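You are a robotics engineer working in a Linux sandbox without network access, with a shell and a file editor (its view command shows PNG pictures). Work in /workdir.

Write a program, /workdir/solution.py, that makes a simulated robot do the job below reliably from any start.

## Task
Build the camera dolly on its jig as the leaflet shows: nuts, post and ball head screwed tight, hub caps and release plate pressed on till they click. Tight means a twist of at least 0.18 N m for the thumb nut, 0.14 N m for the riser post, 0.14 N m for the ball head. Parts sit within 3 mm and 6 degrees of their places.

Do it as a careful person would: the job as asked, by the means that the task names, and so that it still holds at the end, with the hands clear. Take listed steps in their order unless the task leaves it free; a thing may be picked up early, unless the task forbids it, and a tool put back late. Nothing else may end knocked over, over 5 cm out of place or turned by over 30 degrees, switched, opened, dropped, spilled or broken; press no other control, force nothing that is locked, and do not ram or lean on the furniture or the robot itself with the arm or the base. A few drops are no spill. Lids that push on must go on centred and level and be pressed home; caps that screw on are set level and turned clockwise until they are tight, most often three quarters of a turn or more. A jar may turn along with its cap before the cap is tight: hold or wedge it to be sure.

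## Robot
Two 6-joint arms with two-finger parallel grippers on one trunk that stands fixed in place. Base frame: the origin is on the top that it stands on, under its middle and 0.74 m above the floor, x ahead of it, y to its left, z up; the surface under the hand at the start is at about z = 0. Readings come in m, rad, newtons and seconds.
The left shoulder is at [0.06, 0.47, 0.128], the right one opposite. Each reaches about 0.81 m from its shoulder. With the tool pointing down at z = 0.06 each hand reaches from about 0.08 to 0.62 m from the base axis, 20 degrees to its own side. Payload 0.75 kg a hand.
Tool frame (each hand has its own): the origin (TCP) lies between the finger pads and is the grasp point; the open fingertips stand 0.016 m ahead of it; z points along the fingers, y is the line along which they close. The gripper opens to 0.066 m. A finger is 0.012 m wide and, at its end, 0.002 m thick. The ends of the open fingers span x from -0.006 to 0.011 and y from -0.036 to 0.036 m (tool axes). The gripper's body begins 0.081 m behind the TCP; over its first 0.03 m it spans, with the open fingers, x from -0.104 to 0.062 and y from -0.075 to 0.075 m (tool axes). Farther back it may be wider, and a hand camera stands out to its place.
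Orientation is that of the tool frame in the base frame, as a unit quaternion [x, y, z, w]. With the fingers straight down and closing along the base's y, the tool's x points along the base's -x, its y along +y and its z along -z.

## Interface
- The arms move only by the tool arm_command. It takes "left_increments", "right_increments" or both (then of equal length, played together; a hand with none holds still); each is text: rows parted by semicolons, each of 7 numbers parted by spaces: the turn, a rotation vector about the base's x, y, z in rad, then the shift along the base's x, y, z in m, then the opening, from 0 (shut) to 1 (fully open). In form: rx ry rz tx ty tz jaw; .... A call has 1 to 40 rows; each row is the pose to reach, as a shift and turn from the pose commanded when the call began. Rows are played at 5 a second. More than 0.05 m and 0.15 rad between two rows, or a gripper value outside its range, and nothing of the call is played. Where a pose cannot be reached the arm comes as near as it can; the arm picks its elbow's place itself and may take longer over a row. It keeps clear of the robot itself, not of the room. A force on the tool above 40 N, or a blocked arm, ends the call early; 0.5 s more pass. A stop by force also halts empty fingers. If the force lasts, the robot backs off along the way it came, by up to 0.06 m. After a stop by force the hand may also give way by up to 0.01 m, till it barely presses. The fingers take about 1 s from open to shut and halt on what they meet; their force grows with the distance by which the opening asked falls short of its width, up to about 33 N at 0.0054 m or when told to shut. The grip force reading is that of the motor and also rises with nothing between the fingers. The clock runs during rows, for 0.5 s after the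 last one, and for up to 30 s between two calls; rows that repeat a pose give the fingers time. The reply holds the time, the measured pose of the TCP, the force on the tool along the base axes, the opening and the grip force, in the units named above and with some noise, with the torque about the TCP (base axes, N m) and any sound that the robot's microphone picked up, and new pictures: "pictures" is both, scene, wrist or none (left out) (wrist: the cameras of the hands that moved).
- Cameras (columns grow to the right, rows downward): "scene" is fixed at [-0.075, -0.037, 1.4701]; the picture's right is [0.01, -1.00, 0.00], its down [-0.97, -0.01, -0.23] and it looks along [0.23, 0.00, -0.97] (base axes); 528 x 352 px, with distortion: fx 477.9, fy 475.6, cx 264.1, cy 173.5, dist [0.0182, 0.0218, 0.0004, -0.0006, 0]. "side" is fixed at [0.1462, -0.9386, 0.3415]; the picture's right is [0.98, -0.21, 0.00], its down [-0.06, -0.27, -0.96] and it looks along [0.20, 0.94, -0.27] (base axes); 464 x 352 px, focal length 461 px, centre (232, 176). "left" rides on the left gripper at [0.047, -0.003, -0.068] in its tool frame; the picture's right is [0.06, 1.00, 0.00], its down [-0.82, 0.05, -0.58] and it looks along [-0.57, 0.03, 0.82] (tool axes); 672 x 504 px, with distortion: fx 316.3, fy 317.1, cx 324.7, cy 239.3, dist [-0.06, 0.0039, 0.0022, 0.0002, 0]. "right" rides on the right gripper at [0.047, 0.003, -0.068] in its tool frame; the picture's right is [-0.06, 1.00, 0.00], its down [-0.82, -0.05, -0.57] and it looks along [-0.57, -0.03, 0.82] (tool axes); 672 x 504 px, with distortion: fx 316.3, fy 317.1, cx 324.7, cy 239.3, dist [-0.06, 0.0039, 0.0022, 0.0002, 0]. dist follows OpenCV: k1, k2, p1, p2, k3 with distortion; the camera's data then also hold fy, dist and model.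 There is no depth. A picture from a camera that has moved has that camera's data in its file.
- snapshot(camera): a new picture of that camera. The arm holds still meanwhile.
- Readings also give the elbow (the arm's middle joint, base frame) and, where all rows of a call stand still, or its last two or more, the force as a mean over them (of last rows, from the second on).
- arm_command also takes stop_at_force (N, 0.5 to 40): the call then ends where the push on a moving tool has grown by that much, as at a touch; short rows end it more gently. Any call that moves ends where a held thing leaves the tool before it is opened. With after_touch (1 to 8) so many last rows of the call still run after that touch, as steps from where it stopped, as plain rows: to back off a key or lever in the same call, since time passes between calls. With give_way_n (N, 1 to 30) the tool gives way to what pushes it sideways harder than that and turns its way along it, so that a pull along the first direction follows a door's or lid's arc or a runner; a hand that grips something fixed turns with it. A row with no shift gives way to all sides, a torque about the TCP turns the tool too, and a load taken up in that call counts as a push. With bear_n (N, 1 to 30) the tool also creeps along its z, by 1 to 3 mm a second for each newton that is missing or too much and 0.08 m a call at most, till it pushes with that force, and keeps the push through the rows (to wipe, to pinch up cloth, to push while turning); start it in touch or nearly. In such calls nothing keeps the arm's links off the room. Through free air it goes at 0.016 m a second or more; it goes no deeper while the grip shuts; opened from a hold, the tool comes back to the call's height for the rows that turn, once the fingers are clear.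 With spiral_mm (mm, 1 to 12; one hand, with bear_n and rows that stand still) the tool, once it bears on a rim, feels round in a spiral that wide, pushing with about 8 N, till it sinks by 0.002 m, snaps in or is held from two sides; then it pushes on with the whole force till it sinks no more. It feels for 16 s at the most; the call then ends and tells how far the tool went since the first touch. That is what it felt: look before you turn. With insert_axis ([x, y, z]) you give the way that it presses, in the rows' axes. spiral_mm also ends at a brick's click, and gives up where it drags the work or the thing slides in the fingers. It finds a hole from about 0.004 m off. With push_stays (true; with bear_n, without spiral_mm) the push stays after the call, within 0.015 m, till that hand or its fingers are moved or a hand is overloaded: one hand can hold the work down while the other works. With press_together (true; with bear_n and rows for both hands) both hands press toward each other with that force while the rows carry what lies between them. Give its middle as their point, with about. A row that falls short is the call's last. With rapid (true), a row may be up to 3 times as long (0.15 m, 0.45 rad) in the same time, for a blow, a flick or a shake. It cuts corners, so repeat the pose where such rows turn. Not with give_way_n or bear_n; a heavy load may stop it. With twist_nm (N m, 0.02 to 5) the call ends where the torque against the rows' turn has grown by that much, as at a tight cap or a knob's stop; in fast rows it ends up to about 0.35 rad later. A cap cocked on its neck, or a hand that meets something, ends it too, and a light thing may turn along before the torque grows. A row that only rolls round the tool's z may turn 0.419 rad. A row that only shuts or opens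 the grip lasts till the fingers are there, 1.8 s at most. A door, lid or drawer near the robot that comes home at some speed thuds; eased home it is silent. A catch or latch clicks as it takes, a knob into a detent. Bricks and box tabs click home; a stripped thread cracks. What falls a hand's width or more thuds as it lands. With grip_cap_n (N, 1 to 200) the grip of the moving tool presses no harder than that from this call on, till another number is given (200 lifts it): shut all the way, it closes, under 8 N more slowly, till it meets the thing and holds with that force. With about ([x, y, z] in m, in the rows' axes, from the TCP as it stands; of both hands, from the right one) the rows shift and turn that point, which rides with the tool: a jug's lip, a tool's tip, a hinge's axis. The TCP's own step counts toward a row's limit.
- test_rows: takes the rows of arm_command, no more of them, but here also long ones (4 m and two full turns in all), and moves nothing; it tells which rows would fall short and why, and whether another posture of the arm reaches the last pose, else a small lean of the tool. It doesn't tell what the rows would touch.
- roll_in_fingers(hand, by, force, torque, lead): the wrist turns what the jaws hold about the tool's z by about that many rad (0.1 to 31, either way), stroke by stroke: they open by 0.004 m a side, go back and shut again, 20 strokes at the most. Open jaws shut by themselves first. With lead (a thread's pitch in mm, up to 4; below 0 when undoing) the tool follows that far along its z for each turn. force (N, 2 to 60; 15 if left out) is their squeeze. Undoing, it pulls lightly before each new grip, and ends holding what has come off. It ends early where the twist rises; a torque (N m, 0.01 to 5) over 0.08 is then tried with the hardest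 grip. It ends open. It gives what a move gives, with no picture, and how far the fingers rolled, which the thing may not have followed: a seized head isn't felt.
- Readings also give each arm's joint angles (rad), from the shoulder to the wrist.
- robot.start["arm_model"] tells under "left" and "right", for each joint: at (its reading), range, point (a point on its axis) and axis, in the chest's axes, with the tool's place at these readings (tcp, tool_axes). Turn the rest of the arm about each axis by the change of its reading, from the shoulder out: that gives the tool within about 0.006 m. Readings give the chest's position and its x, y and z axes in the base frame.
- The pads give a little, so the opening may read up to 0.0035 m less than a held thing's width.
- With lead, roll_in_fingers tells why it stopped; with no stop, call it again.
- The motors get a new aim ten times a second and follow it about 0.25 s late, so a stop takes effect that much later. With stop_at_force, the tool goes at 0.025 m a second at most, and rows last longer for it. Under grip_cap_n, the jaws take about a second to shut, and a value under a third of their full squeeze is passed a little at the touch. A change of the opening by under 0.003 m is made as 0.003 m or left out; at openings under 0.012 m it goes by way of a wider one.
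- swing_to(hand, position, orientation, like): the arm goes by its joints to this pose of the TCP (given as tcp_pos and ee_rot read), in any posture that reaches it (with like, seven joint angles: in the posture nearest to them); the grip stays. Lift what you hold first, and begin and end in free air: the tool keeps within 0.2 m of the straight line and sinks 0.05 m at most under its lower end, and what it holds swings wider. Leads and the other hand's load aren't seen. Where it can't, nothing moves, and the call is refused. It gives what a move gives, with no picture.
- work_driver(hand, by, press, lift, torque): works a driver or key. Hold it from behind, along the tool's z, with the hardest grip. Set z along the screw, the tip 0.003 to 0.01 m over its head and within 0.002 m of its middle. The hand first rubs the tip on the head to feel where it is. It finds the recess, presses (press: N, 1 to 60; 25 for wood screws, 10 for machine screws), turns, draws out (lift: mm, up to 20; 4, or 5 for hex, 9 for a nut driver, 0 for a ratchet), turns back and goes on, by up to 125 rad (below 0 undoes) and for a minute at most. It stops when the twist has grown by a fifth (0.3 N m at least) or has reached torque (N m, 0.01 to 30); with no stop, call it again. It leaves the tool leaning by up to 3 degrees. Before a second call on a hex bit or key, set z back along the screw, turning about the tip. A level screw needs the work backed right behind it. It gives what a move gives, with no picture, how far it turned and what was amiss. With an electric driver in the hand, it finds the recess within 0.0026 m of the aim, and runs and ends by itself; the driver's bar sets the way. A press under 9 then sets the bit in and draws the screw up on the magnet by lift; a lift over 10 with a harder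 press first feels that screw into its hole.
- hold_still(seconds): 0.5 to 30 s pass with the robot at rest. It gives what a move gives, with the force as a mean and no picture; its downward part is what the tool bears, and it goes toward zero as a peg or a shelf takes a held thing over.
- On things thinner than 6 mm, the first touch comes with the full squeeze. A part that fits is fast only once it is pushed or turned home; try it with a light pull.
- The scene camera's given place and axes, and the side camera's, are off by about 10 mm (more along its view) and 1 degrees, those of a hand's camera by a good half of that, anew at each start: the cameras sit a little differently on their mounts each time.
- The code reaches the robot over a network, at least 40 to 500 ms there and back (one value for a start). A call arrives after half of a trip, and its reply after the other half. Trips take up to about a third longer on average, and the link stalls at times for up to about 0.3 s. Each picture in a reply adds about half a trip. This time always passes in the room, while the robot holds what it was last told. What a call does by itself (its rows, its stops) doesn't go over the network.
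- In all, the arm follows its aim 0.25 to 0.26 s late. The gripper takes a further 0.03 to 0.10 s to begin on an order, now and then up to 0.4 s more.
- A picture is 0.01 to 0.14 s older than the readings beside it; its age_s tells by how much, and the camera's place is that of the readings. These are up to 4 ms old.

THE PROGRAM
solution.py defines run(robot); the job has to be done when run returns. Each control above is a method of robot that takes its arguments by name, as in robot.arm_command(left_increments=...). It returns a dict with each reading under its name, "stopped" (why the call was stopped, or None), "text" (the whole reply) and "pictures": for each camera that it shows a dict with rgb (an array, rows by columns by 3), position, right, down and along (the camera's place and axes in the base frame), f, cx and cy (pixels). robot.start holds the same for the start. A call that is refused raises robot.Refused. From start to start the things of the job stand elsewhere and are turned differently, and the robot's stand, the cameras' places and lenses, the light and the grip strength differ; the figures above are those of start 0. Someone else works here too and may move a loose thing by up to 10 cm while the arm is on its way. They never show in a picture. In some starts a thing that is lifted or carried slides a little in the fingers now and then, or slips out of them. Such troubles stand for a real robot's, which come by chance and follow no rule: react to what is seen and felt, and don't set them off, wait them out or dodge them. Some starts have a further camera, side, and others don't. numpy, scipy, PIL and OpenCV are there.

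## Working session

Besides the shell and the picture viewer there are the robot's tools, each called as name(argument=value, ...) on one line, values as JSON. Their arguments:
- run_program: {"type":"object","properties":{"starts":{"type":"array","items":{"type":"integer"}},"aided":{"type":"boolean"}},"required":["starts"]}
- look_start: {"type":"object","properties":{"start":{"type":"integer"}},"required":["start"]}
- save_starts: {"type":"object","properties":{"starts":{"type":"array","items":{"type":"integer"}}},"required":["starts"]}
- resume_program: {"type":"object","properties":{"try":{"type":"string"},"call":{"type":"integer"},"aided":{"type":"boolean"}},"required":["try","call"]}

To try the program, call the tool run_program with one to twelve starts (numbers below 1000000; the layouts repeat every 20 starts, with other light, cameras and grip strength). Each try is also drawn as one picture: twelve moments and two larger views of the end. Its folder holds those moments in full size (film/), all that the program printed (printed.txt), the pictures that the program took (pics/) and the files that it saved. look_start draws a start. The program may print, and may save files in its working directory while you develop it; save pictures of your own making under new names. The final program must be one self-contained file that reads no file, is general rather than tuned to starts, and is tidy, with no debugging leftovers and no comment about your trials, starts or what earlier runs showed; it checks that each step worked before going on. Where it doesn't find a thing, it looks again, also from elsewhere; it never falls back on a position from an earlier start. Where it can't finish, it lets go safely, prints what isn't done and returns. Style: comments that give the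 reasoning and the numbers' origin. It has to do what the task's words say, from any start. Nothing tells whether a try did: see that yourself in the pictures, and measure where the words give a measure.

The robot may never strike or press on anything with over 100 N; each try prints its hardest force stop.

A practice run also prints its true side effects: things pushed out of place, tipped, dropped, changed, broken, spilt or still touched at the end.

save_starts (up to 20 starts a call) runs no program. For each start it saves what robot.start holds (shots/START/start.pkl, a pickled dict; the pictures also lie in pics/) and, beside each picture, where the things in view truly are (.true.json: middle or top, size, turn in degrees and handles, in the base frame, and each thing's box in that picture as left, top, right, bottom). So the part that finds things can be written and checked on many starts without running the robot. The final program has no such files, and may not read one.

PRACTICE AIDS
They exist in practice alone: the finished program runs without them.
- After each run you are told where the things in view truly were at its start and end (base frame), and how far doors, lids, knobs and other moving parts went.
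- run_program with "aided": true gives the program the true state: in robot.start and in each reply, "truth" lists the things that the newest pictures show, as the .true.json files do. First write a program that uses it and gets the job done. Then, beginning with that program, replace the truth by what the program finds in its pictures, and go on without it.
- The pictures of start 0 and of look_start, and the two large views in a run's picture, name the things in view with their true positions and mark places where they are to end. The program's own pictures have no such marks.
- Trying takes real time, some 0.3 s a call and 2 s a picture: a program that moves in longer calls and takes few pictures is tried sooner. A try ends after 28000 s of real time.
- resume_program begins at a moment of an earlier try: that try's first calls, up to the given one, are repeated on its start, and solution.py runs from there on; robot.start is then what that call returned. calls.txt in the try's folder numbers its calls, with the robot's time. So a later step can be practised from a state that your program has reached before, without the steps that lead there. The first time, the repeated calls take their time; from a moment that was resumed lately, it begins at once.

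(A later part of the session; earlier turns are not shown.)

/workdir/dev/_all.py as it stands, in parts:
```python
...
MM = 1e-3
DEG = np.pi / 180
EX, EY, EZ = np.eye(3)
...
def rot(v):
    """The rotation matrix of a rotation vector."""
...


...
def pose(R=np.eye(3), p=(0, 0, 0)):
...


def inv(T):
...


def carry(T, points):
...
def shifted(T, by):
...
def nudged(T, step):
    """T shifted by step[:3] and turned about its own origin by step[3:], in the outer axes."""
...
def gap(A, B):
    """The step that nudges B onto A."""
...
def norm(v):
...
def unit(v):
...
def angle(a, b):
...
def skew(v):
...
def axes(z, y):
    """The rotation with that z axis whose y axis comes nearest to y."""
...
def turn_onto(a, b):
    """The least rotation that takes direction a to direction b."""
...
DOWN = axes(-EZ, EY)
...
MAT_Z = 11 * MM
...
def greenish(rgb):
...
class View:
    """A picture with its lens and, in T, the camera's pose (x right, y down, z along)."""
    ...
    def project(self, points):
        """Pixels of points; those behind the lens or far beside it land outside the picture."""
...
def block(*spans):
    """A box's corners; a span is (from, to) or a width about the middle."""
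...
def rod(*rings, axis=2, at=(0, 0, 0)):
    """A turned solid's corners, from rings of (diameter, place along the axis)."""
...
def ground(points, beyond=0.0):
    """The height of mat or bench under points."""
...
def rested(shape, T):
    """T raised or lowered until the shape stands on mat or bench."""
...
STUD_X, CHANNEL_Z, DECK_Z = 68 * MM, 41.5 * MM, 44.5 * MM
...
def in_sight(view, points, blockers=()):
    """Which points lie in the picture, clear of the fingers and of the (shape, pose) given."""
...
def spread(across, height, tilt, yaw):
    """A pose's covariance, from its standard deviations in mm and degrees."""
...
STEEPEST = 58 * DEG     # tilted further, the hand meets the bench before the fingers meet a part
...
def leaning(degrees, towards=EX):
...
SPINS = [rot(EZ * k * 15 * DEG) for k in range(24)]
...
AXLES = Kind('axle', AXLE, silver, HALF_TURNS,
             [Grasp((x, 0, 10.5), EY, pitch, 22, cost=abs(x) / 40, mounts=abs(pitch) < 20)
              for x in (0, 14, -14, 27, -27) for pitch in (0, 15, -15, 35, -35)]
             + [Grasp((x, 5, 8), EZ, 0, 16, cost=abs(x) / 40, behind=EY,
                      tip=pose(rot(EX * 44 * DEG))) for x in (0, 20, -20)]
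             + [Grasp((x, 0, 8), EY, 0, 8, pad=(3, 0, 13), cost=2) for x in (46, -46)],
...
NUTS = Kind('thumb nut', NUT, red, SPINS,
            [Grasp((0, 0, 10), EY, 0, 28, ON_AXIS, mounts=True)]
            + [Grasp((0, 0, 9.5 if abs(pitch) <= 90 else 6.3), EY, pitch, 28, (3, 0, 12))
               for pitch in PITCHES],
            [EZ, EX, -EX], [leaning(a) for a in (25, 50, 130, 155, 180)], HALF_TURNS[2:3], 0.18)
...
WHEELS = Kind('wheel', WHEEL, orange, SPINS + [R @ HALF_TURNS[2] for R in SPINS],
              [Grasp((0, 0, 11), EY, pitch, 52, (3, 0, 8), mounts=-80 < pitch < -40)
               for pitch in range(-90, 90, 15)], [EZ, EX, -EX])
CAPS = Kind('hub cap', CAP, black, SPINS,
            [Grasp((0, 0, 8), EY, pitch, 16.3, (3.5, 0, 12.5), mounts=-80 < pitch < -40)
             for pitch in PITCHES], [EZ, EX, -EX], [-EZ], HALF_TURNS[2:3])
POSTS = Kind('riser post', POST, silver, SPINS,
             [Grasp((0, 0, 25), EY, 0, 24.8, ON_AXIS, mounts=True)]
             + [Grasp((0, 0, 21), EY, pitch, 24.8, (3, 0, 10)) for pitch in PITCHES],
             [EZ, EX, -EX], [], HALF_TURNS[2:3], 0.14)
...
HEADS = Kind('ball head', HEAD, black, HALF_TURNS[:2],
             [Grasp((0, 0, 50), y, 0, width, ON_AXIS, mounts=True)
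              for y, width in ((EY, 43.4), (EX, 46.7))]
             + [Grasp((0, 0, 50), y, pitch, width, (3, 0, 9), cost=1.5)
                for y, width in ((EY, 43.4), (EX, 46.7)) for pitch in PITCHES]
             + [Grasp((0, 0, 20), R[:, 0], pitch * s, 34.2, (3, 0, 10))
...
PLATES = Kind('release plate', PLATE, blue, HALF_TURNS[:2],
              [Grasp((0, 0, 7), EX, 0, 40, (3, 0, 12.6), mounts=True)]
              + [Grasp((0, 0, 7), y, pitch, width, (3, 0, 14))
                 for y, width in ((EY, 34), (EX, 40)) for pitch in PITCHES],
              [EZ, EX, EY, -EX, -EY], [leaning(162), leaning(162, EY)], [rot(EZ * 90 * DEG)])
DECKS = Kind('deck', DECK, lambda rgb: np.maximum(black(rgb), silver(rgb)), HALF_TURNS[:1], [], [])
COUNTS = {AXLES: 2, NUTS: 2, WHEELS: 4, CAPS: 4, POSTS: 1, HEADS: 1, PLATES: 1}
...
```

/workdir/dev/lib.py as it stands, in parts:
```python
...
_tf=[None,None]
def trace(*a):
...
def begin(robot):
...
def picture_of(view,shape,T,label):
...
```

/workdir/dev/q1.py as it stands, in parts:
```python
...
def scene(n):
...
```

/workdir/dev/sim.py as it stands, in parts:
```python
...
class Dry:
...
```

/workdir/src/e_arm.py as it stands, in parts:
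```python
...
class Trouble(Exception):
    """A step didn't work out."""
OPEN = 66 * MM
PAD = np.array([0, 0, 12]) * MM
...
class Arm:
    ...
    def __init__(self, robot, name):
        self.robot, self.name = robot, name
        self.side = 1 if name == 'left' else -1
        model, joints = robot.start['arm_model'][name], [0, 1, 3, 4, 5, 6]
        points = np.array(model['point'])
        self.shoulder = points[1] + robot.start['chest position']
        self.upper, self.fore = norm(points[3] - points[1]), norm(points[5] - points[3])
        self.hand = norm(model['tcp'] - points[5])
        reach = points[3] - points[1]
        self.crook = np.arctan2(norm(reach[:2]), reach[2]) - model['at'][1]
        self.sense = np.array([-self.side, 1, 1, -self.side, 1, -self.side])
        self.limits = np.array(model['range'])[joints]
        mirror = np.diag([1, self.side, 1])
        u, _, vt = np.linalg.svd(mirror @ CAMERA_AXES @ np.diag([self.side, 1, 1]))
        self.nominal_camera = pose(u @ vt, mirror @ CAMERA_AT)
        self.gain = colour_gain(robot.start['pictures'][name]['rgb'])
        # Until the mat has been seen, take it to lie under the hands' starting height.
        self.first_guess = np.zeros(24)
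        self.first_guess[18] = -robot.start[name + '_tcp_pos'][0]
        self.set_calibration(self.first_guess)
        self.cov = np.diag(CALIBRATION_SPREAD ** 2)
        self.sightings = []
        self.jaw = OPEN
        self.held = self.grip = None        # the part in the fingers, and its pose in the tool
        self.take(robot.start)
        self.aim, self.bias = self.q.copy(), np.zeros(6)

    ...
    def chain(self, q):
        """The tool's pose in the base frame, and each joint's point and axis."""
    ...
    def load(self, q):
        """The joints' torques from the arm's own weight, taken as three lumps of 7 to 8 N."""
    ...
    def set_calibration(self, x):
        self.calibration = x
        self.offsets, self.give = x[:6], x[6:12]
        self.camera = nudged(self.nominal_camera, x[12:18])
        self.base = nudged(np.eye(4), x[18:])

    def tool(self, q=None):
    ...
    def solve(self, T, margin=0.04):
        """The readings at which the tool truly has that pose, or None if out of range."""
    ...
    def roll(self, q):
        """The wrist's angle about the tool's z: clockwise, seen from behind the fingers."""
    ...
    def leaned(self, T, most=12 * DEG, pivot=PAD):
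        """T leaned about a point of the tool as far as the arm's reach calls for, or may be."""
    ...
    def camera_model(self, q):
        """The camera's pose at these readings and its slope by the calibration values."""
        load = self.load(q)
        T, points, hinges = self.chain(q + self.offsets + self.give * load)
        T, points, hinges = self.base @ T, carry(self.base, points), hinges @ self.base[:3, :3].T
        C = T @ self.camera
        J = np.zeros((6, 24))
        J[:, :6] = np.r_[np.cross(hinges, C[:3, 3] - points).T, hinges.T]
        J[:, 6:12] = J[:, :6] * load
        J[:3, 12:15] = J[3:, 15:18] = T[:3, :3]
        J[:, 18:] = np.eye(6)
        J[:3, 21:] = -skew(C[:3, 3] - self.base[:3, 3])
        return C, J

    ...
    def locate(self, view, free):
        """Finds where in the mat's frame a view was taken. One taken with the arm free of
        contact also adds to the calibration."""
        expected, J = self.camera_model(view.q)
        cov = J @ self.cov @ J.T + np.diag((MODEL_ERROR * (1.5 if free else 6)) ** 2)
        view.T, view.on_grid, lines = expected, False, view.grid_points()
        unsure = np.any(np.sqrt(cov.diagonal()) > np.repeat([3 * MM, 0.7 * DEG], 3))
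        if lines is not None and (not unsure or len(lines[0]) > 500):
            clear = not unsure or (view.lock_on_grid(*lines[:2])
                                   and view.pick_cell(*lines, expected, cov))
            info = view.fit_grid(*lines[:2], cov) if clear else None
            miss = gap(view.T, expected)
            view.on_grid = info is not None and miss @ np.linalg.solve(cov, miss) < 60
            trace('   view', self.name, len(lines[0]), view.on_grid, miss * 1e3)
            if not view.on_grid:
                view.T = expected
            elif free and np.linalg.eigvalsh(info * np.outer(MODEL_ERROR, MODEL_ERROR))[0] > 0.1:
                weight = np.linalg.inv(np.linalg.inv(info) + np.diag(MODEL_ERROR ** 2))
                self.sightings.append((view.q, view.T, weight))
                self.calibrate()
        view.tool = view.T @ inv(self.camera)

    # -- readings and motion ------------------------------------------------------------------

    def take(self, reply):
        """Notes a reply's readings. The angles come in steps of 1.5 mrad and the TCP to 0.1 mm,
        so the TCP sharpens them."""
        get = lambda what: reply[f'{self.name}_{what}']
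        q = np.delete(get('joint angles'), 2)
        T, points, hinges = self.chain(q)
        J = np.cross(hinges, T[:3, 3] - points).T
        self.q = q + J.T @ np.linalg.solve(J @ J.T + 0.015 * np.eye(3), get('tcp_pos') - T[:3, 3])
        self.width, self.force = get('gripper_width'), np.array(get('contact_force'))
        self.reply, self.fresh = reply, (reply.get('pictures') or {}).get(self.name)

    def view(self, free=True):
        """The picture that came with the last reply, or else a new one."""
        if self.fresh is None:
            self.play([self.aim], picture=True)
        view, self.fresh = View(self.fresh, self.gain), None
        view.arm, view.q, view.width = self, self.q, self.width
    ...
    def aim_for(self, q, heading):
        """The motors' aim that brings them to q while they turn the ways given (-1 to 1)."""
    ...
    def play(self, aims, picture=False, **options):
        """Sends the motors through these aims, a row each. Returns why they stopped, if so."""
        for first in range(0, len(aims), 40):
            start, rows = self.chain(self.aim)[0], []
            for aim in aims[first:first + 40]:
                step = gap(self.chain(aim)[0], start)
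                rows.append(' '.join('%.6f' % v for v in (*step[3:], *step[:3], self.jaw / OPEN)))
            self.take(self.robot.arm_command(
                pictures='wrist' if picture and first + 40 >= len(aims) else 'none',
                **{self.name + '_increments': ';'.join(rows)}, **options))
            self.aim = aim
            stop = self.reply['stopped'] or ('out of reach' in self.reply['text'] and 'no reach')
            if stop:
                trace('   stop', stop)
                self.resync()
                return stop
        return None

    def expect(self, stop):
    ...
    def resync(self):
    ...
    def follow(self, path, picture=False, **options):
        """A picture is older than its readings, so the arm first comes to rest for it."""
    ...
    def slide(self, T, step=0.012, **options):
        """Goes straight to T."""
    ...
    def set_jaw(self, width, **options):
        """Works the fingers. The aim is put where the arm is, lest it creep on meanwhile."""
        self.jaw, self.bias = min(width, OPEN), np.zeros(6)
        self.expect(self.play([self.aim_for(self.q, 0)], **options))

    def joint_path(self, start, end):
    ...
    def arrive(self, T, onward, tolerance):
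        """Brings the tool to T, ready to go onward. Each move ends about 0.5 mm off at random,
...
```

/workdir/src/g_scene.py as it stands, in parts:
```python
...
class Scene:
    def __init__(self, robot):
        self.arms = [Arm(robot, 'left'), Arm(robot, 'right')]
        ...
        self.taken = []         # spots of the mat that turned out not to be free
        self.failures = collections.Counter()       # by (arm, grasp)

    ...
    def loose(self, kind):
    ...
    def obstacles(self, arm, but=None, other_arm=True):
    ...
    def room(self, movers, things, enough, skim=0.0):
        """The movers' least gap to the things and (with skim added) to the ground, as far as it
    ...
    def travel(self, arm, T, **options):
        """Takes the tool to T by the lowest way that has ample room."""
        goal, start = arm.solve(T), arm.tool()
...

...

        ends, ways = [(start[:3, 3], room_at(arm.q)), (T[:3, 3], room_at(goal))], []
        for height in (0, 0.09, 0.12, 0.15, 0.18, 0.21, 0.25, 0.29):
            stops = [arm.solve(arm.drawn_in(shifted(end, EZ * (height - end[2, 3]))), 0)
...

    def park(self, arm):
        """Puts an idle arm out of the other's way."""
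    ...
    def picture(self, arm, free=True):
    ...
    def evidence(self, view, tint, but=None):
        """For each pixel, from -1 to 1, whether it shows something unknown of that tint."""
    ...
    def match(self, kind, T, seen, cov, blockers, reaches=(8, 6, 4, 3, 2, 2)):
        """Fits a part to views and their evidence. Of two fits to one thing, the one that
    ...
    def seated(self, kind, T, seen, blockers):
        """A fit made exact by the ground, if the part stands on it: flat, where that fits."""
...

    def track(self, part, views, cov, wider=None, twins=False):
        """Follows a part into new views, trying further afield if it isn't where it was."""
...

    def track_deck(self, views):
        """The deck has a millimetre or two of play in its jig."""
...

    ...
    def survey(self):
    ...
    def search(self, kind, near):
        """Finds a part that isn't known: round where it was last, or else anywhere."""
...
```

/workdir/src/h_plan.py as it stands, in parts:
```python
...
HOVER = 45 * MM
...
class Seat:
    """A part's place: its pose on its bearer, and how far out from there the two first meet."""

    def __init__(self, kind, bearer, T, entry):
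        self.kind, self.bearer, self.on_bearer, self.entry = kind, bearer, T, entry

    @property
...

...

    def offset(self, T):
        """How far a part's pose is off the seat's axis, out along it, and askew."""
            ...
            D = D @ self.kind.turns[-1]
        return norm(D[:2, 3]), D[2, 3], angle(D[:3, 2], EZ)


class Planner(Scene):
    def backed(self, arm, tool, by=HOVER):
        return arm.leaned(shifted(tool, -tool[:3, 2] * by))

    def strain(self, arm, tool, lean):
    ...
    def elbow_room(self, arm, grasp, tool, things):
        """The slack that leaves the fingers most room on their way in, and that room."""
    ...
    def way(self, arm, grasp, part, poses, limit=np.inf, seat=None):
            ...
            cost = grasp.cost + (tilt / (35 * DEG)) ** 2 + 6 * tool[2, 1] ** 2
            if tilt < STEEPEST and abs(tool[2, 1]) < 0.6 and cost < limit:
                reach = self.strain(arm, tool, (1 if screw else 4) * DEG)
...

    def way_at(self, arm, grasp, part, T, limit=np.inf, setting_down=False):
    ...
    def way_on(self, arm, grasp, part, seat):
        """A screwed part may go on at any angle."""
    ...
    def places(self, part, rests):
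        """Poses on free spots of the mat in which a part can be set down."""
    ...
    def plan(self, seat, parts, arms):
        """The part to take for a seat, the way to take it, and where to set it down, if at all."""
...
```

```bash
cd /workdir/src; python - <<'E'
p='/workdir/src/h_plan.py'; s=open(p).read()
s=s.replace("abs(tool[2, 1]) < 0.6 and","abs(tool[2, 1]) < (0.6 if grasp.tip is None else 1) and")
s=s.replace("""            if tilt < STEEPEST and abs(tool[2, 1]) < (0.6 if grasp.tip is None else 1) and cost < limit:""","""            level = abs(tool[2, 1]) < 0.6 or grasp.tip is not None
            if tilt < STEEPEST and level and cost < limit:""")
s=s.replace('''    """A part's place: its pose on its bearer, and how far out from there the two first meet."""

    def __init__(self, kind, bearer, T, entry):
        self.kind, self.bearer, self.on_bearer, self.entry = kind, bearer, T, entry
''','''    """A part's place: its pose on its bearer, how far out from there (mm) the two first meet,
    and how far out it still is when it has slid on and has to be screwed or pressed."""

    def __init__(self, kind, bearer, T, entry, stop=0.0):
        self.kind, self.bearer, self.on_bearer = kind, bearer, T
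        self.entry, self.stop = entry * MM, stop * MM
''')
s=s.replace('''        return norm(D[:2, 3]), D[2, 3], angle(D[:3, 2], EZ)
''','''        return norm(D[:2, 3]), D[2, 3], angle(D[:3, 2], EZ)

    def bears(self, part):
        """Whether a part is some of the way on."""
        off, out, askew = self.offset(part.T)
        return off < 3 * MM and -3 * MM < out < self.entry - 1.5 * MM and askew < 12 * DEG
''')
open(p,'w').write(s)

p='/workdir/src/e_arm.py'; s=open(p).read()
s=s.replace("""        self.base = nudged(np.eye(4), x[18:])
""","""        self.base = self.foot = nudged(np.eye(4), x[18:])
""")
s=s.replace("T, points, hinges = self.base @ T, carry(self.base, points), hinges @ self.base[:3, :3].T","T, points, hinges = self.foot @ T, carry(self.foot, points), hinges @ self.foot[:3, :3].T")
s=s.replace("-skew(C[:3, 3] - self.base[:3, 3])","-skew(C[:3, 3] - self.foot[:3, 3])")
s=s.replace("""        view.tool = view.T @ inv(self.camera)
""","""        view.tool = view.T @ inv(self.camera)
        # What the calibration leaves unexplained holds for the moves near this view too.
        self.base = shifted(self.base, gap(view.tool, self.tool(view.q))[:3])
""")
s=s.replace("""        self.held = self.grip = None        # the part in the fingers, and its pose in the tool
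""","""        self.held = self.way = self.grip = None     # a part, how it was taken, its pose in the tool
""")
s=s.replace("""        self.reply, self.fresh = reply, (reply.get('pictures') or {}).get(self.name)
""","""        self.reply, self.fresh = reply, (reply.get('pictures') or {}).get(self.name)
        self.twist = -T[:3, 2] @ get('moment')      # what the wrist spends on turning clockwise
        self.clicked |= any(line.startswith('heard') and ('snap' in line or 'click' in line)
                            for line in reply.get('text', '').splitlines())
        if self.held:
            self.held.T = self.tool() @ self.grip
""")
s=s.replace("""        self.jaw = OPEN
        self.held""","""        self.jaw, self.clicked = OPEN, False
        self.held""")
s=s.replace("""            self.aim = aim
            stop =""","""            self.aim = aim
            note(self)
            stop =""")
s=s.replace("""        self.expect(self.play([self.aim_for(self.q, 0)], **options))
""","""        self.expect(self.play([self.aim_for(self.q, 0)] * 4, **options))

    def roll_to(self, angle, rate, **options):
        \"\"\"Rolls the wrist alone, by at most rate a row.\"\"\"
        by = angle - self.roll(self.aim)
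        n = int(abs(by) / rate) + 1
        return self.play([self.aim + np.eye(6)[5] * self.sense[5] * by * k / n
                          for k in range(1, n + 1)], **options)

    def push(self, direction):
        \"\"\"The force with which the tool is read to push that way.\"\"\"
        return -self.force @ direction

    def bear(self, direction, by):
        \"\"\"Moves the aim on along a direction, beyond what the tool touches.\"\"\"
        T, points, hinges = self.chain(self.aim)
        J = np.r_[np.cross(hinges, T[:3, 3] - points).T, hinges.T]
        step = J.T @ np.linalg.solve(J @ J.T + 1e-5 * np.eye(6), np.r_[direction * by, 0, 0, 0])
        return self.play([self.aim + step * k / 2 for k in (1, 2, 2)])
""")
open(p,'w').write(s)

p='/workdir/src/g_scene.py'; s=open(p).read()
old=s[s.index("    def track(self, part"):s.index("    def track_deck")]
new='''    def track(self, part, view, cov, wider, lying=False):
        """Follows a part into a new view, trying further afield if it isn't where it was. For
        one that lies about, the ground and its twins are heeded. Returns if it was found."""
        kind, seen = part.kind, [(view, self.evidence(view, part.kind.tint, part))]
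        blockers = self.blockers(part.middle, part)
        best = self.match(kind, part.T, seen, cov, blockers)
        first = best.score
        if best.score < 0.62:
            steps = np.random.default_rng(0).multivariate_normal(np.zeros(6), wider, 24)
            other = max((self.match(kind, nudged(part.T, step), seen, cov + wider, blockers,
                                    (16, 12, 8, 6, 4, 3, 2, 2)) for step in steps),
                        key=lambda f: f.score)
            best = other if other.score > best.score + 0.05 else best
        for twin in kind.twins if lying else []:
            other = self.match(kind, best.T @ twin, seen, cov, blockers)
            trace('   twin %.1f %.1f' % (best.weight, other.weight))
            best = other if other.weight > 1.1 * abs(best.weight) else best
        T = self.seated(kind, best.T, seen, blockers) if lying else best.T
        trace('  track', kind.name, '%.2f %.2f' % (first, best.score), gap(T, part.T) * 1e3, 'tilt %.1f' % (angle(T[:3, 2], EZ) / DEG))
        picture_of(view, part.shape, T, kind.name + ' %.2f' % best.score)
        if best.score > 0.42:
            part.T = T
        return best.score > 0.42

'''
s=s.replace(old,new)
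s=s.replace("""        for height in (0, 0.09, 0.12, 0.15, 0.18, 0.21, 0.25, 0.29):""","""        # Any but a short way passes over whatever may have been moved into it: wheels are tallest.
        short = norm(gap(T, start)[:2]) < 0.04
        for height in [0] * short + [0.1, 0.125, 0.15, 0.18, 0.21, 0.25, 0.29]:""")
open(p,'w').write(s)
E
cat > i_build.py <<'E'


# ---------------------------------------------------------------------------------------------
# Handling
# ---------------------------------------------------------------------------------------------

FULL_GRIP, LIGHT_GRIP = 200, 12     # N; a light grip slips on a round part before it overtightens
ROLL_END = 2.95                     # the wrist rolls 3.05 rad each way
QUICK_ROLL = 0.41                   # the most that a row may roll
HARDEST_PUSH = 38                   # N, just short of the robot's own stop


class Builder(Planner):
    def lose(self, part):
        self.parts.remove(part)
        self.last_seen[part.kind] = part.middle
        raise Trouble(f'a {part.kind.name} is not where it was')

    def look_in_hand(self, view):
        """A part between the pads may shift along them and pitch, but hardly otherwise."""
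        arm, part, R = view.arm, view.arm.held, view.tool[:3, :3]
        part.T = view.tool @ arm.grip
        L = np.block([[R, -skew(part.T[:3, 3] - carry(view.tool, PAD)) @ R], [0 * R, R]])
        cov = L @ np.diag(np.r_[2 * MM, 0.5 * MM, 2 * MM, 1.5 * DEG, 4 * DEG, 1.5 * DEG] ** 2) @ L.T
        if not self.track(part, view, cov, 4 * cov):
            raise Trouble(f'the {part.kind.name} in the fingers cannot be made out')
        arm.grip = inv(view.tool) @ part.T
        trace('   grip', gap(arm.grip @ arm.way.turn @ arm.way.grasp.T, np.eye(4)) * 1e3)

    def look_at_seat(self, view, seat):
        self.track_deck([view])
        if seat.bearer is not self.deck:
            cov = spread(0.7, 0.3, 0.3, 1.5)
            self.track(seat.bearer, view, cov, 4 * cov)

    def grab(self, part, way):
        """Looks at a part from close by and, unless it lies otherwise than the way was planned
        for, closes the fingers on it."""
        arm, grasp = way.arm, way.grasp
        self.park(self.other(arm))
        arm.jaw = min(grasp.width + 2 * way.slack, OPEN)
        self.travel(arm, self.backed(arm, way.tool), picture=True)
        if not self.track(part, self.picture(arm), spread(3, 1.5, 4, 6), spread(7, 1, 3, 12), True):
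            self.lose(part)
        tool = arm.leaned(part.T @ way.turn @ grasp.T, 4 * DEG)
        change = gap(tool, way.tool)
        if norm(change[:3]) > 8 * MM or norm(change[3:]) > 10 * DEG:
            return False
        self.failures[arm, grasp] += 1
        arm.expect(arm.slide(self.backed(arm, tool, 16 * MM)))
        arm.expect(arm.slide(tool, 4 * MM))
        arm.arrive(tool, tool[:3, 2], 1.2 * MM)
        arm.set_jaw(0, grip_cap_n=FULL_GRIP)
        trace('  grabbed w %.1f of %.1f' % (arm.width * 1e3, grasp.width * 1e3), gap(arm.tool(), tool) * 1e3, arm.force)
        arm.held, arm.way, arm.grip = part, way, inv(tool) @ part.T
        if not self.holds(arm):
            raise Trouble(f'the fingers closed to {arm.width / MM:.0f} mm on a {part.kind.name}')
        self.failures[arm, grasp] -= 1
        return True

    def holds(self, arm):
        """The pads give by up to 3.5 mm."""
        return -4.5 * MM < arm.width - arm.way.grasp.width < 2 * MM

    def lift(self, arm):
        """Lifts a part straight up, or aslant if something hangs over it."""
        part, things = arm.held, self.obstacles(arm, arm.held)
        up = max([EZ] + [spin @ leaning(50) for spin in SPINS[::3]], key=lambda up: 2 * MM * up[2] + sum(
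            self.room([(part.shape, shifted(part.T, up * k * MM))], things, 2 * MM)
            for k in (7, 14, 21, 28)))
        arm.expect(arm.slide(arm.leaned(shifted(arm.tool(), up * 28 * MM)), 7 * MM))

    def let_go(self, arm):
        """Opens the fingers, backs off and returns a view of where they were."""
        slack, _ = self.elbow_room(arm, arm.way.grasp, arm.tool(),
                                   self.obstacles(arm, arm.held, other_arm=False))
        arm.held, width = None, max(arm.width, arm.way.grasp.width)
        arm.set_jaw(width + 2 * max(slack, 3 * MM), grip_cap_n=FULL_GRIP)
        arm.expect(arm.slide(self.backed(arm, arm.tool()), 9 * MM, picture=True))
        return self.picture(arm)

    def set_down(self, arm, place):
        part, grasp = arm.held, arm.way.grasp
        way = self.way_at(arm, grasp, part, place, setting_down=True)
        if way is None:
            raise Trouble(f'the {part.kind.name} cannot be set down there')
        self.travel(arm, arm.leaned(shifted(way.tool, EZ * HOVER)), picture=True)
        view = self.picture(arm)
        self.look_in_hand(view)
        around = place[:3, 3] * [1, 1, 0] + EZ * MAT_Z + np.concatenate(
            [rod((d, 0)) for d in (20, 40, 60)])
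        around = around[(ground(around, -3 * MM) > 0)
                        & in_sight(view, around, [(part.shape, part.T)])]
        x, y = view.project(around).astype(int).T
        if (~greenish(cv2.medianBlur(view.rgb, 15))[y, x]).sum() > 8:
            self.taken.append(place[:3, 3] * [1, 1, 0])
            raise Trouble('something lies where a part was to be set down')
        tool = way.tool @ inv(arm.way.turn @ grasp.T) @ inv(arm.grip)
        tool = rested(part.shape, tool @ arm.grip) @ inv(arm.grip)
        arm.expect(arm.slide(arm.leaned(shifted(tool, EZ * 10 * MM))))
        arm.expect(arm.slide(shifted(tool, -EZ * 1.5 * MM), 3 * MM))
        trace('  down', gap(arm.tool(), tool) * 1e3, arm.force)
        view = self.let_go(arm)
        part.T = place @ way.turn @ inv(arm.way.turn)
        if not self.track(part, view, spread(3, 0.5, 2, 6), spread(7, 0.5, 2, 12), True):
            self.lose(part)

    def fetch(self, seat, arms):
        """Gets a part for a seat into a hand that can put it on. Returns that arm."""
        kind, part = seat.kind, None
        for _ in range(8):
            if len(self.loose(kind)) + sum(p.kind is kind and p.mounted for p in self.parts) \
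                    < COUNTS[kind] and (kind in self.last_seen or not self.loose(kind)):
                self.search(kind, self.last_seen.pop(kind, None))
            begun = [p for p in self.loose(kind) if seat.bears(p) or p is part]
            part, way, place = self.plan(seat, begun or self.loose(kind), arms)
            if self.grab(part, way):
                if not seat.bears(part):
                    self.lift(way.arm)
                if place is None:
                    return way.arm
                self.set_down(way.arm, place)
        raise Trouble(f'no {kind.name} could be got ready')

    # -- putting on ---------------------------------------------------------------------------

    def slide_on(self, arm, seat):
        """Slides the part in hand on from where it is. Returns if it went as far as it should."""
        part, axis = arm.held, seat.T[:3, 2]
        tool = shifted(arm.tool(), axis * (seat.stop - 3 * MM - seat.offset(part.T)[1]))
        # The pose is taken along with the aim's present error, so that the way on is straight.
        arm.expect(arm.slide(tool, 3 * MM))
        trace('  pushed', np.array(seat.offset(part.T)) * 1e3, arm.force)
        if seat.offset(part.T)[1] > seat.stop + 1.5 * MM:
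            # Caught on an edge: stir and twist it a little while it bears there.
            tool = shifted(arm.tool(), -axis * 5 * MM)
            R, lead = seat.T[:3, :3], seat.T[:3, 3]
            stir = []
            for k in range(1, 17):
                a, size = k * np.pi / 4, np.sin(k * np.pi / 16)
                twist = rot(axis * 4 * DEG * size * np.sin(a))
                stir.append(arm.solve(pose(twist, lead - twist @ lead + R @ [np.cos(a), np.sin(a), 0]
                                           * 2 * MM * size) @ tool))
            if all(q is not None for q in stir):
                arm.expect(arm.follow(stir))
            trace('  stirred', np.array(seat.offset(part.T)) * 1e3, arm.force)
            if seat.bears(part):
                arm.expect(arm.slide(shifted(arm.tool(), axis * (seat.stop - 3 * MM - seat.offset(part.T)[1])), 3 * MM))
                trace('  pushed', np.array(seat.offset(part.T)) * 1e3, arm.force)
        return seat.offset(part.T)[1] < seat.stop + 1.5 * MM

    def insert(self, arm, seat):
        """Lines the part in hand up with its seat, as both are seen, and slides it on."""
        part = arm.held
        if seat.bears(part) and self.slide_on(arm, seat):
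            return
        way = self.way_on(arm, arm.way.grasp, part, seat)
        if way is None:
            raise Trouble(f'the {part.kind.name} cannot be brought to its place')

        def tool_at(out, lean):
            tool = seat.out(out) @ way.turn @ inv(arm.way.turn) @ inv(arm.grip)
            return arm.leaned(tool, lean, carry(inv(tool), seat.out(out)[:3, 3]))

        for attempt in range(4):
            if seat.offset(part.T)[0] < 5 * MM and seat.offset(part.T)[1] < seat.entry + 10 * MM:
                arm.expect(arm.slide(arm.leaned(shifted(arm.tool(), seat.T[:3, 2] * (
                    seat.entry + 8 * MM - seat.offset(part.T)[1]))), 5 * MM))
            self.travel(arm, tool_at(seat.entry + 14 * MM, 12 * DEG), picture=True)
            view = self.picture(arm)
            self.look_in_hand(view)
            self.look_at_seat(view, seat)
            tool = tool_at(seat.entry + 3 * MM, 4 * DEG)
            arm.expect(arm.slide(tool, 4 * MM))
            arm.arrive(tool, -seat.T[:3, 2], 0.7 * MM)
            trace('  lined', np.array(seat.offset(part.T)) * 1e3, arm.force)
            if self.slide_on(arm, seat):
                return
        raise Trouble(f'the {part.kind.name} does not go on')

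    def regrip(self, arm, tool, force):
        """Opens the fingers, rolls them back as far as the part's shape lets, and shuts them
        with the tool where that pose has it."""
        grasp, square = arm.way.grasp, not arm.held.kind.round
        part, arm.held = arm.held, None
        back = arm.roll(arm.q) + ROLL_END
        back = arm.roll(arm.q) - (back // (np.pi / 2) * np.pi / 2 if square else back)
        arm.set_jaw(OPEN if square else grasp.width + 12 * MM)

        def go(T):
            q = arm.solve(T)
            arm.expect(arm.follow([np.r_[q[:5], arm.q[5]]]))

        if square:      # its corners would catch the fingers
            arm.expect(arm.slide(self.backed(arm, arm.tool(), 16 * MM), 6 * MM))
        arm.expect(arm.roll_to(back, QUICK_ROLL))
        friction = -arm.twist
        go(tool)
        arm.set_jaw(0, grip_cap_n=force)
        arm.held = part
        trace('   regrip w %.1f friction %.2f' % (arm.width * 1e3, friction), gap(arm.tool(), tool)[:3] * 1e3, arm.force)
        if not -5 * MM < arm.width - grasp.width < 5 * MM:
            raise Trouble(f'the {part.kind.name} came off its stud')
        return friction

    def screw(self, arm, seat):
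        """Turns the part down in strokes until it is snug, and then tightens it."""
        part, kind, axis = arm.held, seat.kind, seat.T[:3, 2]
        out = seat.offset(part.T)[1]
        frictions, stop = [], None
        # The roll axis goes onto the stud's, at the height that the pads have on the part.
        home = seat.T @ pose(p=EZ * (inv(part.T) @ arm.tool())[2, 3] * [0, 0, 1]) @ pose(DOWN)
        home = pose(turn_onto(arm.tool()[:3, 2], -axis) @ arm.tool()[:3, :3], home[:3, 3])
        arm.play([arm.aim], grip_cap_n=LIGHT_GRIP)
        for _ in range(14):
            start = arm.roll(arm.q)
            stop = arm.roll_to(ROLL_END, QUICK_ROLL if kind.round else 0.08,
                               twist_nm=0.12 if kind.round else 0.07)
            out = max(out - PITCHES_OF[kind] * (arm.roll(arm.q) - start) / 2 / np.pi, 0)
            trace('  stroke %.2f to %.2f twist %.2f out %.1f' % (start, arm.roll(arm.q), arm.twist, out * 1e3), stop, arm.force)
            if stop:
                break
            frictions.append(self.regrip(arm, shifted(home, axis * out), LIGHT_GRIP))
        else:
            raise Trouble(f'the {kind.name} does not catch its thread')
        frictions.append(self.regrip(arm, home, FULL_GRIP))
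        friction, best, since = np.median(frictions), 0, 0
        while best < 1.5 * kind.torque and since < 12 and arm.roll(arm.aim) < ROLL_END - 0.1:
            step = np.clip((1.55 * kind.torque + friction - arm.twist) / 5, 0.012, 0.05)
            arm.expect(arm.roll_to(arm.roll(arm.aim) + step, 0.03))
            trace('   tighten %.3f lag %.3f twist %.2f' % (arm.roll(arm.q), arm.roll(arm.aim - arm.q), arm.twist))
            since = 0 if arm.twist - friction > best + 0.01 or best < 0.5 * kind.torque else since + 1
            best = max(best, arm.twist - friction)
        if best < 1.1 * kind.torque:
            raise Trouble(f'the {kind.name} took only {best:.2f} N m')

    def press(self, arm, seat, brace=None):
        """Pushes harder and harder until the part clicks."""
        onward = -seat.T[:3, 2]
        for _ in range(25):
            if arm.clicked or arm.push(onward) > HARDEST_PUSH - 2:
                break
            if brace and arm.push(onward) > brace.push(-onward) + 8:
                brace.bear(-onward, 2 * MM)
                trace('   brace', brace.force)
            stop = arm.bear(onward, min(2, (HARDEST_PUSH - arm.push(onward)) / 4) * MM)
            trace('   press', np.array(seat.offset(arm.held.T)) * 1e3, arm.force, arm.clicked)
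            if stop:
                break

    def press_cap(self, arm, seat):
        """The push that a cap takes can slide the mat, so the other hand pushes back, with a
        fingertip each side of the far wheel's hub."""
        brace, inward = self.other(arm), seat.T[:3, 2]
        face = seat.T[:3, 3] - inward * 2 * abs(carry(inv(seat.bearer.T), seat.T[:3, 3])[0])
        R = axes(unit(inward - 1.2 * EZ), np.cross(inward, EZ))
        R = R if R[2, 0] > 0 else R @ rot(EZ * np.pi)
        tool = pose(R, face - R @ np.array([9, 0, 16]) * MM)
        brace.jaw = 26 * MM
        self.travel(brace, shifted(tool, -inward * 25 * MM))
        brace.expect(brace.slide(shifted(tool, inward * 2 * MM), 5 * MM))
        trace('  braced', gap(brace.tool(), tool) * 1e3, brace.force)
        try:
            self.press(arm, seat, brace)
            arm.play([arm.aim_for(arm.q, 0)] * 2)
        finally:
            brace.slide(shifted(tool, -inward * 25 * MM), 8 * MM)

    def mount(self, seat, arms):
        """Puts a part on a seat, makes it fast and checks it. Returns the part."""
        kind = seat.kind
        for _ in range(6):
            try:
                arm = self.fetch(seat, arms)
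                part, arm.clicked = arm.held, False
                self.insert(arm, seat)
                if kind.torque:
                    self.screw(arm, seat)
                elif kind is CAPS:
                    self.press_cap(arm, seat)
                elif kind is PLATES:
                    self.press(arm, seat)
                clicked = arm.clicked
                view = self.let_go(arm)
                D = inv(seat.T) @ part.T
                part.T = seat.T @ pose(turn_onto(D[:3, 2] * np.sign(D[2, 2]), EZ) @ D[:3, :3])
                part.T = shifted(part.T, carry(seat.T, part.shape.middle) - part.middle)
                self.look_at_seat(view, seat)
                if not self.track(part, view, spread(1.5, 1.5, 2, 3), spread(3, 3, 3, 6)):
                    self.lose(part)
                off, out, askew = seat.offset(part.T)
                trace('mounted', kind.name, np.array([off * 1e3, out * 1e3, askew / DEG]), clicked)
                if off > 2.5 * MM or abs(out) > 1.8 * MM or askew > 5 * DEG:
                    raise Trouble(f'the {kind.name} is not home')
                if kind in (CAPS, PLATES) and not clicked:
                    raise Trouble(f'the {kind.name} did not click')
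                part.mounted = True
                return part
            except Trouble as trouble:
                print(f'{kind.name}: {trouble}; trying again')
                trace('TROUBLE', trouble)
                self.recover(seat)
        raise Trouble(f'a {kind.name} could not be put on')

    def recover(self, seat):
        """Empties the hands safely."""
        for arm in self.arms:
            part = arm.held
            if part is None:
                continue
            arm.set_jaw(0, grip_cap_n=FULL_GRIP)
            if arm.width < 3 * MM:
                arm.held = None
                self.parts.remove(part)
                self.last_seen[part.kind] = part.middle
            elif seat.bears(part) or abs(rested(part.shape, part.T)[2, 3] - part.T[2, 3]) < 4 * MM:
                self.let_go(arm)
            else:
                ways = [(self.way_at(arm, arm.way.grasp, part, T, setting_down=True), T)
                        for T in self.places(part, part.kind.rests)]
                self.set_down(arm, min((w for w in ways if w[0]), key=lambda w: w[0].cost)[1])

    def seats(self):
        """The leaflet's steps. Each yields a seat and the arms that may serve it, and is sent
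        the part that went there. The far seats come first, as fewer parts can be got to them."""
        deck, axles = self.deck, []
        for x in (STUD_X, -STUD_X):
            axles.append((yield Seat(AXLES, deck, pose(rot(EZ * 90 * DEG), [x, 0, CHANNEL_Z]), 27.5), self.arms))
        for x in (STUD_X, -STUD_X):
            yield Seat(NUTS, deck, pose(p=[x, 0, CHANNEL_Z + 16 * MM]), 11.5, 7), self.arms
        for kind, x, entry, stop in ((WHEELS, 35, 32.3, 0), (CAPS, 57.3, 10, 3)):
            for axle, arm in itertools.product(axles, self.arms):
                outward = EX * np.sign(axle.T[1, 0]) * arm.side
                yield Seat(kind, axle, pose(axes(outward, EY), (outward * x + EZ * 8) * MM), entry, stop), [arm]
        post = yield Seat(POSTS, deck, pose(p=EZ * DECK_Z), 8.5, 5), self.arms
        head = yield Seat(HEADS, post, pose(p=EZ * 36 * MM), 8, 5), self.arms
        yield Seat(PLATES, head, pose(p=EZ * 52.5 * MM), 4, 1), self.arms


PITCHES_OF = {NUTS: 1 * MM, POSTS: 1.5 * MM, HEADS: 1.5 * MM}
E
sed -i 's/        self.failures = collections.Counter()       # by (arm, grasp)/&\n        self.last_seen = {}     # by kind: where a part that went missing was last/' g_scene.py
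cat >> ../dev/lib.py <<'E'

def note(arm):
    if _tf[0] is None: return
    _tf[1].note(arm=arm.name,aim=arm.aim.copy(),q=arm.q.copy())
    ex=[l for l in arm.reply['text'].split('\n') if l.startswith('heard')]
    if ex: trace('   ',ex)
def checkpoint(s,name):
    """saves the program's state so that a resumed try can go on from here"""
    r=s.arms[0].robot
    for a in s.arms: a.robot=None
    with open(name+'.ck','wb') as f: _Pk(f).dump((r.n,s))
    for a in s.arms: a.robot=r
    trace('== checkpoint',name,'call',r.n-1)
def _consts():
    c={}
    for k in [*COUNTS,DECKS]:
        c[k.name]=k; c[k.name+'/shape']=k.shape
        for i,g in enumerate(k.grasps): c['%s/%d'%(k.name,i)]=g
    return c
class _Pk(pickle.Pickler):
    ids=None
    def persistent_id(s,o):
        if s.ids is None: s.ids={id(v):k for k,v in _consts().items()}
        return s.ids.get(id(o))
class _Un(pickle.Unpickler):
    def persistent_load(s,k): return _consts().get(k)
def restore(path,robot=None):
    n,s=_Un(open(path,'rb')).load()
    if robot is not None:
        robot.n=n
        for a in s.arms: a.robot=robot
    return s
E
grep -n "way.turn\|arm.way.turn" i_build.py
```

```text
28:        trace('   grip', gap(arm.grip @ arm.way.turn @ arm.way.grasp.T, np.eye(4)) * 1e3)
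45:        tool = arm.leaned(part.T @ way.turn @ grasp.T, 4 * DEG)
98:        tool = way.tool @ inv(arm.way.turn @ grasp.T) @ inv(arm.grip)
104:        part.T = place @ way.turn @ inv(arm.way.turn)
162:            tool = seat.out(out) @ way.turn @ inv(arm.way.turn) @ inv(arm.grip)
```

```bash
cd /workdir/src; python - <<'E'
p='/workdir/src/i_build.py'; s=open(p).read()
s=s.replace("arm.grip @ arm.way.turn @ arm.way.grasp.T","arm.grip @ arm.grasp.T")
s=s.replace("arm.held, arm.way, arm.grip = part, way, inv(tool) @ part.T","arm.held, arm.grasp, arm.grip = part, grasp, inv(tool) @ part.T @ way.turn")
s=s.replace("arm.way.grasp","arm.grasp")
s=s.replace("""        tool = way.tool @ inv(arm.way.turn @ grasp.T) @ inv(arm.grip)
        tool = rested(part.shape, tool @ arm.grip) @ inv(arm.grip)
""","""        place = place @ way.turn
        tool = (place if grasp.tip is None else rested(part.shape, place @ grasp.tip)) @ inv(arm.grip)
        tool = arm.leaned(tool, 4 * DEG)
""")
s=s.replace("        part.T = place @ way.turn @ inv(arm.way.turn)\n","        part.T = place\n")
s=s.replace("way.turn @ inv(arm.way.turn) @ inv(arm.grip)","way.turn @ inv(arm.grip)")
s=s.replace("""                D = inv(seat.T) @ part.T
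                part.T = seat.T @ pose(turn_onto(D[:3, 2] * np.sign(D[2, 2]), EZ) @ D[:3, :3])
                part.T = shifted(part.T, carry(seat.T, part.shape.middle) - part.middle)
""","")
a=s.index("    def regrip("); b=s.index("    def press(self")
s=s[:a]+'''    def regrip(self, arm, seat, out, height, force):
        """Opens the fingers, rolls them back as far as the part's shape lets, and shuts them on
        the stud's axis at that height over the part. Returns the wrist's friction."""
        part, arm.held = arm.held, None
        square, axis = not part.kind.round, seat.T[:3, 2]
        part.T = pose(turn_onto(part.T[:3, 2], axis) @ part.T[:3, :3], seat.out(out)[:3, 3])
        R = arm.tool()[:3, :3]
        q = arm.solve(pose(turn_onto(R[:, 2], -axis) @ R, seat.out(out + height)[:3, 3]), 0)
        if q is None:
            raise Trouble('a stud is out of reach')
        back = arm.roll(arm.q) + ROLL_END
        back = arm.roll(arm.q) - (back // (np.pi / 2) * np.pi / 2 if square else back)
        arm.set_jaw(OPEN if square else arm.grasp.width + 12 * MM)
        if square:      # its corners would catch the fingers
            arm.expect(arm.slide(self.backed(arm, arm.tool(), 16 * MM), 6 * MM))
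        arm.expect(arm.roll_to(back, QUICK_ROLL))
        friction = -arm.twist
        q[5] = back * arm.sense[5]
        arm.expect(arm.slide(arm.tool(q), 6 * MM))
        trace('   regrip friction %.2f' % friction, gap(arm.tool(), arm.tool(q)) * 1e3, arm.force)
        arm.set_jaw(0, grip_cap_n=force)
        arm.held, arm.grip = part, inv(arm.tool()) @ part.T
        trace('   w %.1f' % (arm.width * 1e3), gap(arm.tool(), arm.tool(q))[:3] * 1e3, arm.force)
        if not -5 * MM < arm.width - arm.grasp.width < 5 * MM:
            raise Trouble(f'the {part.kind.name} came off its stud')
        return friction

    def screw(self, arm, seat):
        """Turns the part down in strokes until it is snug, and then tightens it."""
        kind, out = seat.kind, seat.offset(arm.held.T)[1]
        height, frictions = arm.grasp.T[2, 3], []
        arm.expect(arm.play([arm.aim], grip_cap_n=LIGHT_GRIP))
        for _ in range(14):
            start = arm.roll(arm.q)
            stop = arm.roll_to(ROLL_END, QUICK_ROLL if kind.round else 0.08,
                               twist_nm=0.12 if kind.round else 0.07)
            out = max(out - LEADS[kind] * (arm.roll(arm.q) - start) / 2 / np.pi, 0)
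            trace('  stroke %.2f to %.2f twist %.2f out %.1f' % (start, arm.roll(arm.q), arm.twist, out * 1e3), stop, arm.force)
            if stop:
                break
            frictions.append(self.regrip(arm, seat, out, height, LIGHT_GRIP))
        else:
            raise Trouble(f'the {kind.name} does not catch its thread')
        frictions.append(self.regrip(arm, seat, 0, height, FULL_GRIP))
        friction, best, since = np.median(frictions), 0, 0
        while best < 1.5 * kind.torque and since < 8 and arm.roll(arm.aim) < ROLL_END - 0.1:
            step = np.clip((1.55 * kind.torque + friction - arm.twist) / 5, 0.012, 0.05)
            arm.expect(arm.roll_to(arm.roll(arm.aim) + step, 0.03))
            trace('   tighten %.3f lag %.3f twist %.2f' % (arm.roll(arm.q), arm.roll(arm.aim - arm.q), arm.twist))
            growing = arm.twist - friction > best + 0.01 or best < 0.5 * kind.torque
            best, since = max(best, arm.twist - friction), 0 if growing else since + 1
        if best < 1.1 * kind.torque:
            raise Trouble(f'the {kind.name} took only {best:.2f} N m')

'''+s[b:]
s=s.replace("PITCHES_OF","LEADS")
s=s.replace("if arm.clicked or arm.push(onward)","if self.clicked or arm.push(onward)").replace("arm.force, arm.clicked)","arm.force, self.clicked)")
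s=s.replace("""                part, arm.clicked = arm.held, False
""","""                part, arm.clicked, self.other(arm).clicked = arm.held, False, False
""").replace("""                clicked = arm.clicked
""","").replace("askew / DEG]), clicked)","askew / DEG]), self.clicked)").replace("and not clicked:","and not self.clicked:")
s=s.replace("""class Builder(Planner):
""","""class Builder(Planner):
    @property
    def clicked(self):
        return any(arm.clicked for arm in self.arms)

""")
a=s.index("    def seats(self)"); b=s.index("LEADS = {")
s=s[:a]+'''    def build(self):
        """The leaflet's steps. The far seats come first, as fewer parts can be got to them."""
        deck, ends = self.deck, (STUD_X, -STUD_X)
        axles = [self.mount(Seat(AXLES, deck, pose(rot(EZ * 90 * DEG), [x, 0, CHANNEL_Z]), 27.5), self.arms)
                 for x in ends]
        for x in ends:
            self.mount(Seat(NUTS, deck, pose(p=[x, 0, CHANNEL_Z + 16 * MM]), 11.5, 7), self.arms)
        for kind, x, entry, stop in ((WHEELS, 35, 32.3, 0), (CAPS, 57.3, 10, 3)):
            for axle, arm in itertools.product(axles, self.arms):
                outward = EX * np.sign(axle.T[1, 0]) * arm.side
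                T = pose(axes(outward, EY), (outward * x + EZ * 8) * MM)
                self.mount(Seat(kind, axle, T, entry, stop), [arm])
        post = self.mount(Seat(POSTS, deck, pose(p=EZ * DECK_Z), 8.5, 5), self.arms)
        head = self.mount(Seat(HEADS, post, pose(p=EZ * 36 * MM), 8, 5), self.arms)
        self.mount(Seat(PLATES, head, pose(p=EZ * 52.5 * MM), 4, 1), self.arms)


'''+s[b:]
open(p,'w').write(s)
p='/workdir/src/e_arm.py'; s=open(p).read()
s=s.replace("self.held = self.way = self.grip","self.held = self.grasp = self.grip")
open(p,'w').write(s)
p='/workdir/src/g_scene.py'; s=open(p).read()
s=s.replace("for twin in kind.twins if lying else []:","for twin in [twin for twin in kind.twins if lying or twin[2, 2] > 0]:")
open(p,'w').write(s)
E
cat >> ../dev/lib.py <<'E'
class Dev(Builder):
    upto=99
    def mount(s,seat,arms):
        for p in s.parts:
            if p.mounted and p.kind is seat.kind and seat.offset(p.T)[0]<0.006 and abs(seat.offset(p.T)[1])<0.006: return p
        k=sum(p.mounted for p in s.parts)
        if k>=s.upto: raise StopIteration
        checkpoint(s,'c%02d'%k)
        return Builder.mount(s,seat,arms)
def main(robot,ck=None,upto=99):
    import traceback
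    robot=begin(robot)
    try:
        if ck: s=restore(ck,robot)
        else: s=Dev(robot); s.survey()
        s.upto=upto; s.build()
        for a in s.arms: s.park(a)
    except StopIteration: pass
    except Exception as e:
        trace(traceback.format_exc()); print('END',repr(e)[:200])
    print('mounted',sum(p.mounted for p in s.parts),'t %.0f calls %d cpu %.0f'%(robot.t,robot.n,time.process_time()))
E
cd ../dev; cat > d1.py <<'E'
from q1 import *
from sim import Dry
import lib,os
os.makedirs('/tmp/dry',exist_ok=True); os.chdir('/tmp/dry')
n=int(sys.argv[1]); s0=scene(n)
class D(Dry):
    def arm_command(s,**k):
        o=Dry.arm_command(s,**k); h='left' if 'left_increments' in k else 'right'; a=[a for a in S.arms if a.name==h][0]
        o[h+'_gripper_width']=a.jaw if a.jaw else cur[0]
        o['stopped']='twist' if 'twist_nm' in k and np.random.rand()<0.3 else None
        o[h+'_moment']=[0,0,0.5*(a.jaw==0)]; o['text']='heard: snap' if np.random.rand()<0.5 else ''
        return o
cur=[0]
class B(Dev):
    def track(s,*a): return True
    def track_deck(s,v): pass
    def grab(s,part,way): cur[0]=way.grasp.width; return Dev.grab(s,part,way)
lib.greenish=lambda rgb: np.ones(rgb.shape[:2],bool)
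View.grid_points=lambda s:None
r=begin(D(n)); S=B(r); S.parts=s0.parts; S.leaflet=s0.leaflet
for a,b in zip(S.arms,s0.arms): a.set_calibration(b.calibration); a.resync()
S.build(); print(r.t,r.n,time.process_time())
E
python d1.py 0; grep -c . /tmp/dry/trace.txt; grep TROUBLE /tmp/dry/trace.txt
```

```text
axle: the axle is not home; trying again
axle: the axle is not home; trying again
axle: the axle is not home; trying again
axle: the axle is not home; trying again
axle: the axle is not home; trying again
axle: the axle is not home; trying again
194
[21 34] TROUBLE the axle is not home
[40 68] TROUBLE the axle is not home
[72 125] TROUBLE the axle is not home
[104 184] TROUBLE the axle is not home
[136 242] TROUBLE the axle is not home
[168 300] TROUBLE the axle is not homeTraceback (most recent call last):
  File "/workdir/dev/d1.py", line 22, in <module>
    S.build(); print(r.t,r.n,time.process_time())
    ~~~~~~~^^
  File "/workdir/dev/_all.py", line 1843, in build
    axles = [self.mount(Seat(AXLES, deck, pose(rot(EZ * 90 * DEG), [x, 0, CHANNEL_Z]), 27.5), self.arms)
             ~~~~~~~~~~^^^^^^^^^^^^^^^^^^^^^^^^^^^^^^^^^^^^^^^^^^^^^^^^^^^^^^^^^^^^^^^^^^^^^^^^^^^^^^^^^
  File "/workdir/dev/lib.py", line 96, in mount
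    return Builder.mount(s,seat,arms)
           ~~~~~~~~~~~~~^^^^^^^^^^^^^
  File "/workdir/dev/_all.py", line 1820, in mount
    raise Trouble(f'a {kind.name} could not be put on')
lib.Trouble: a axle could not be put on
```

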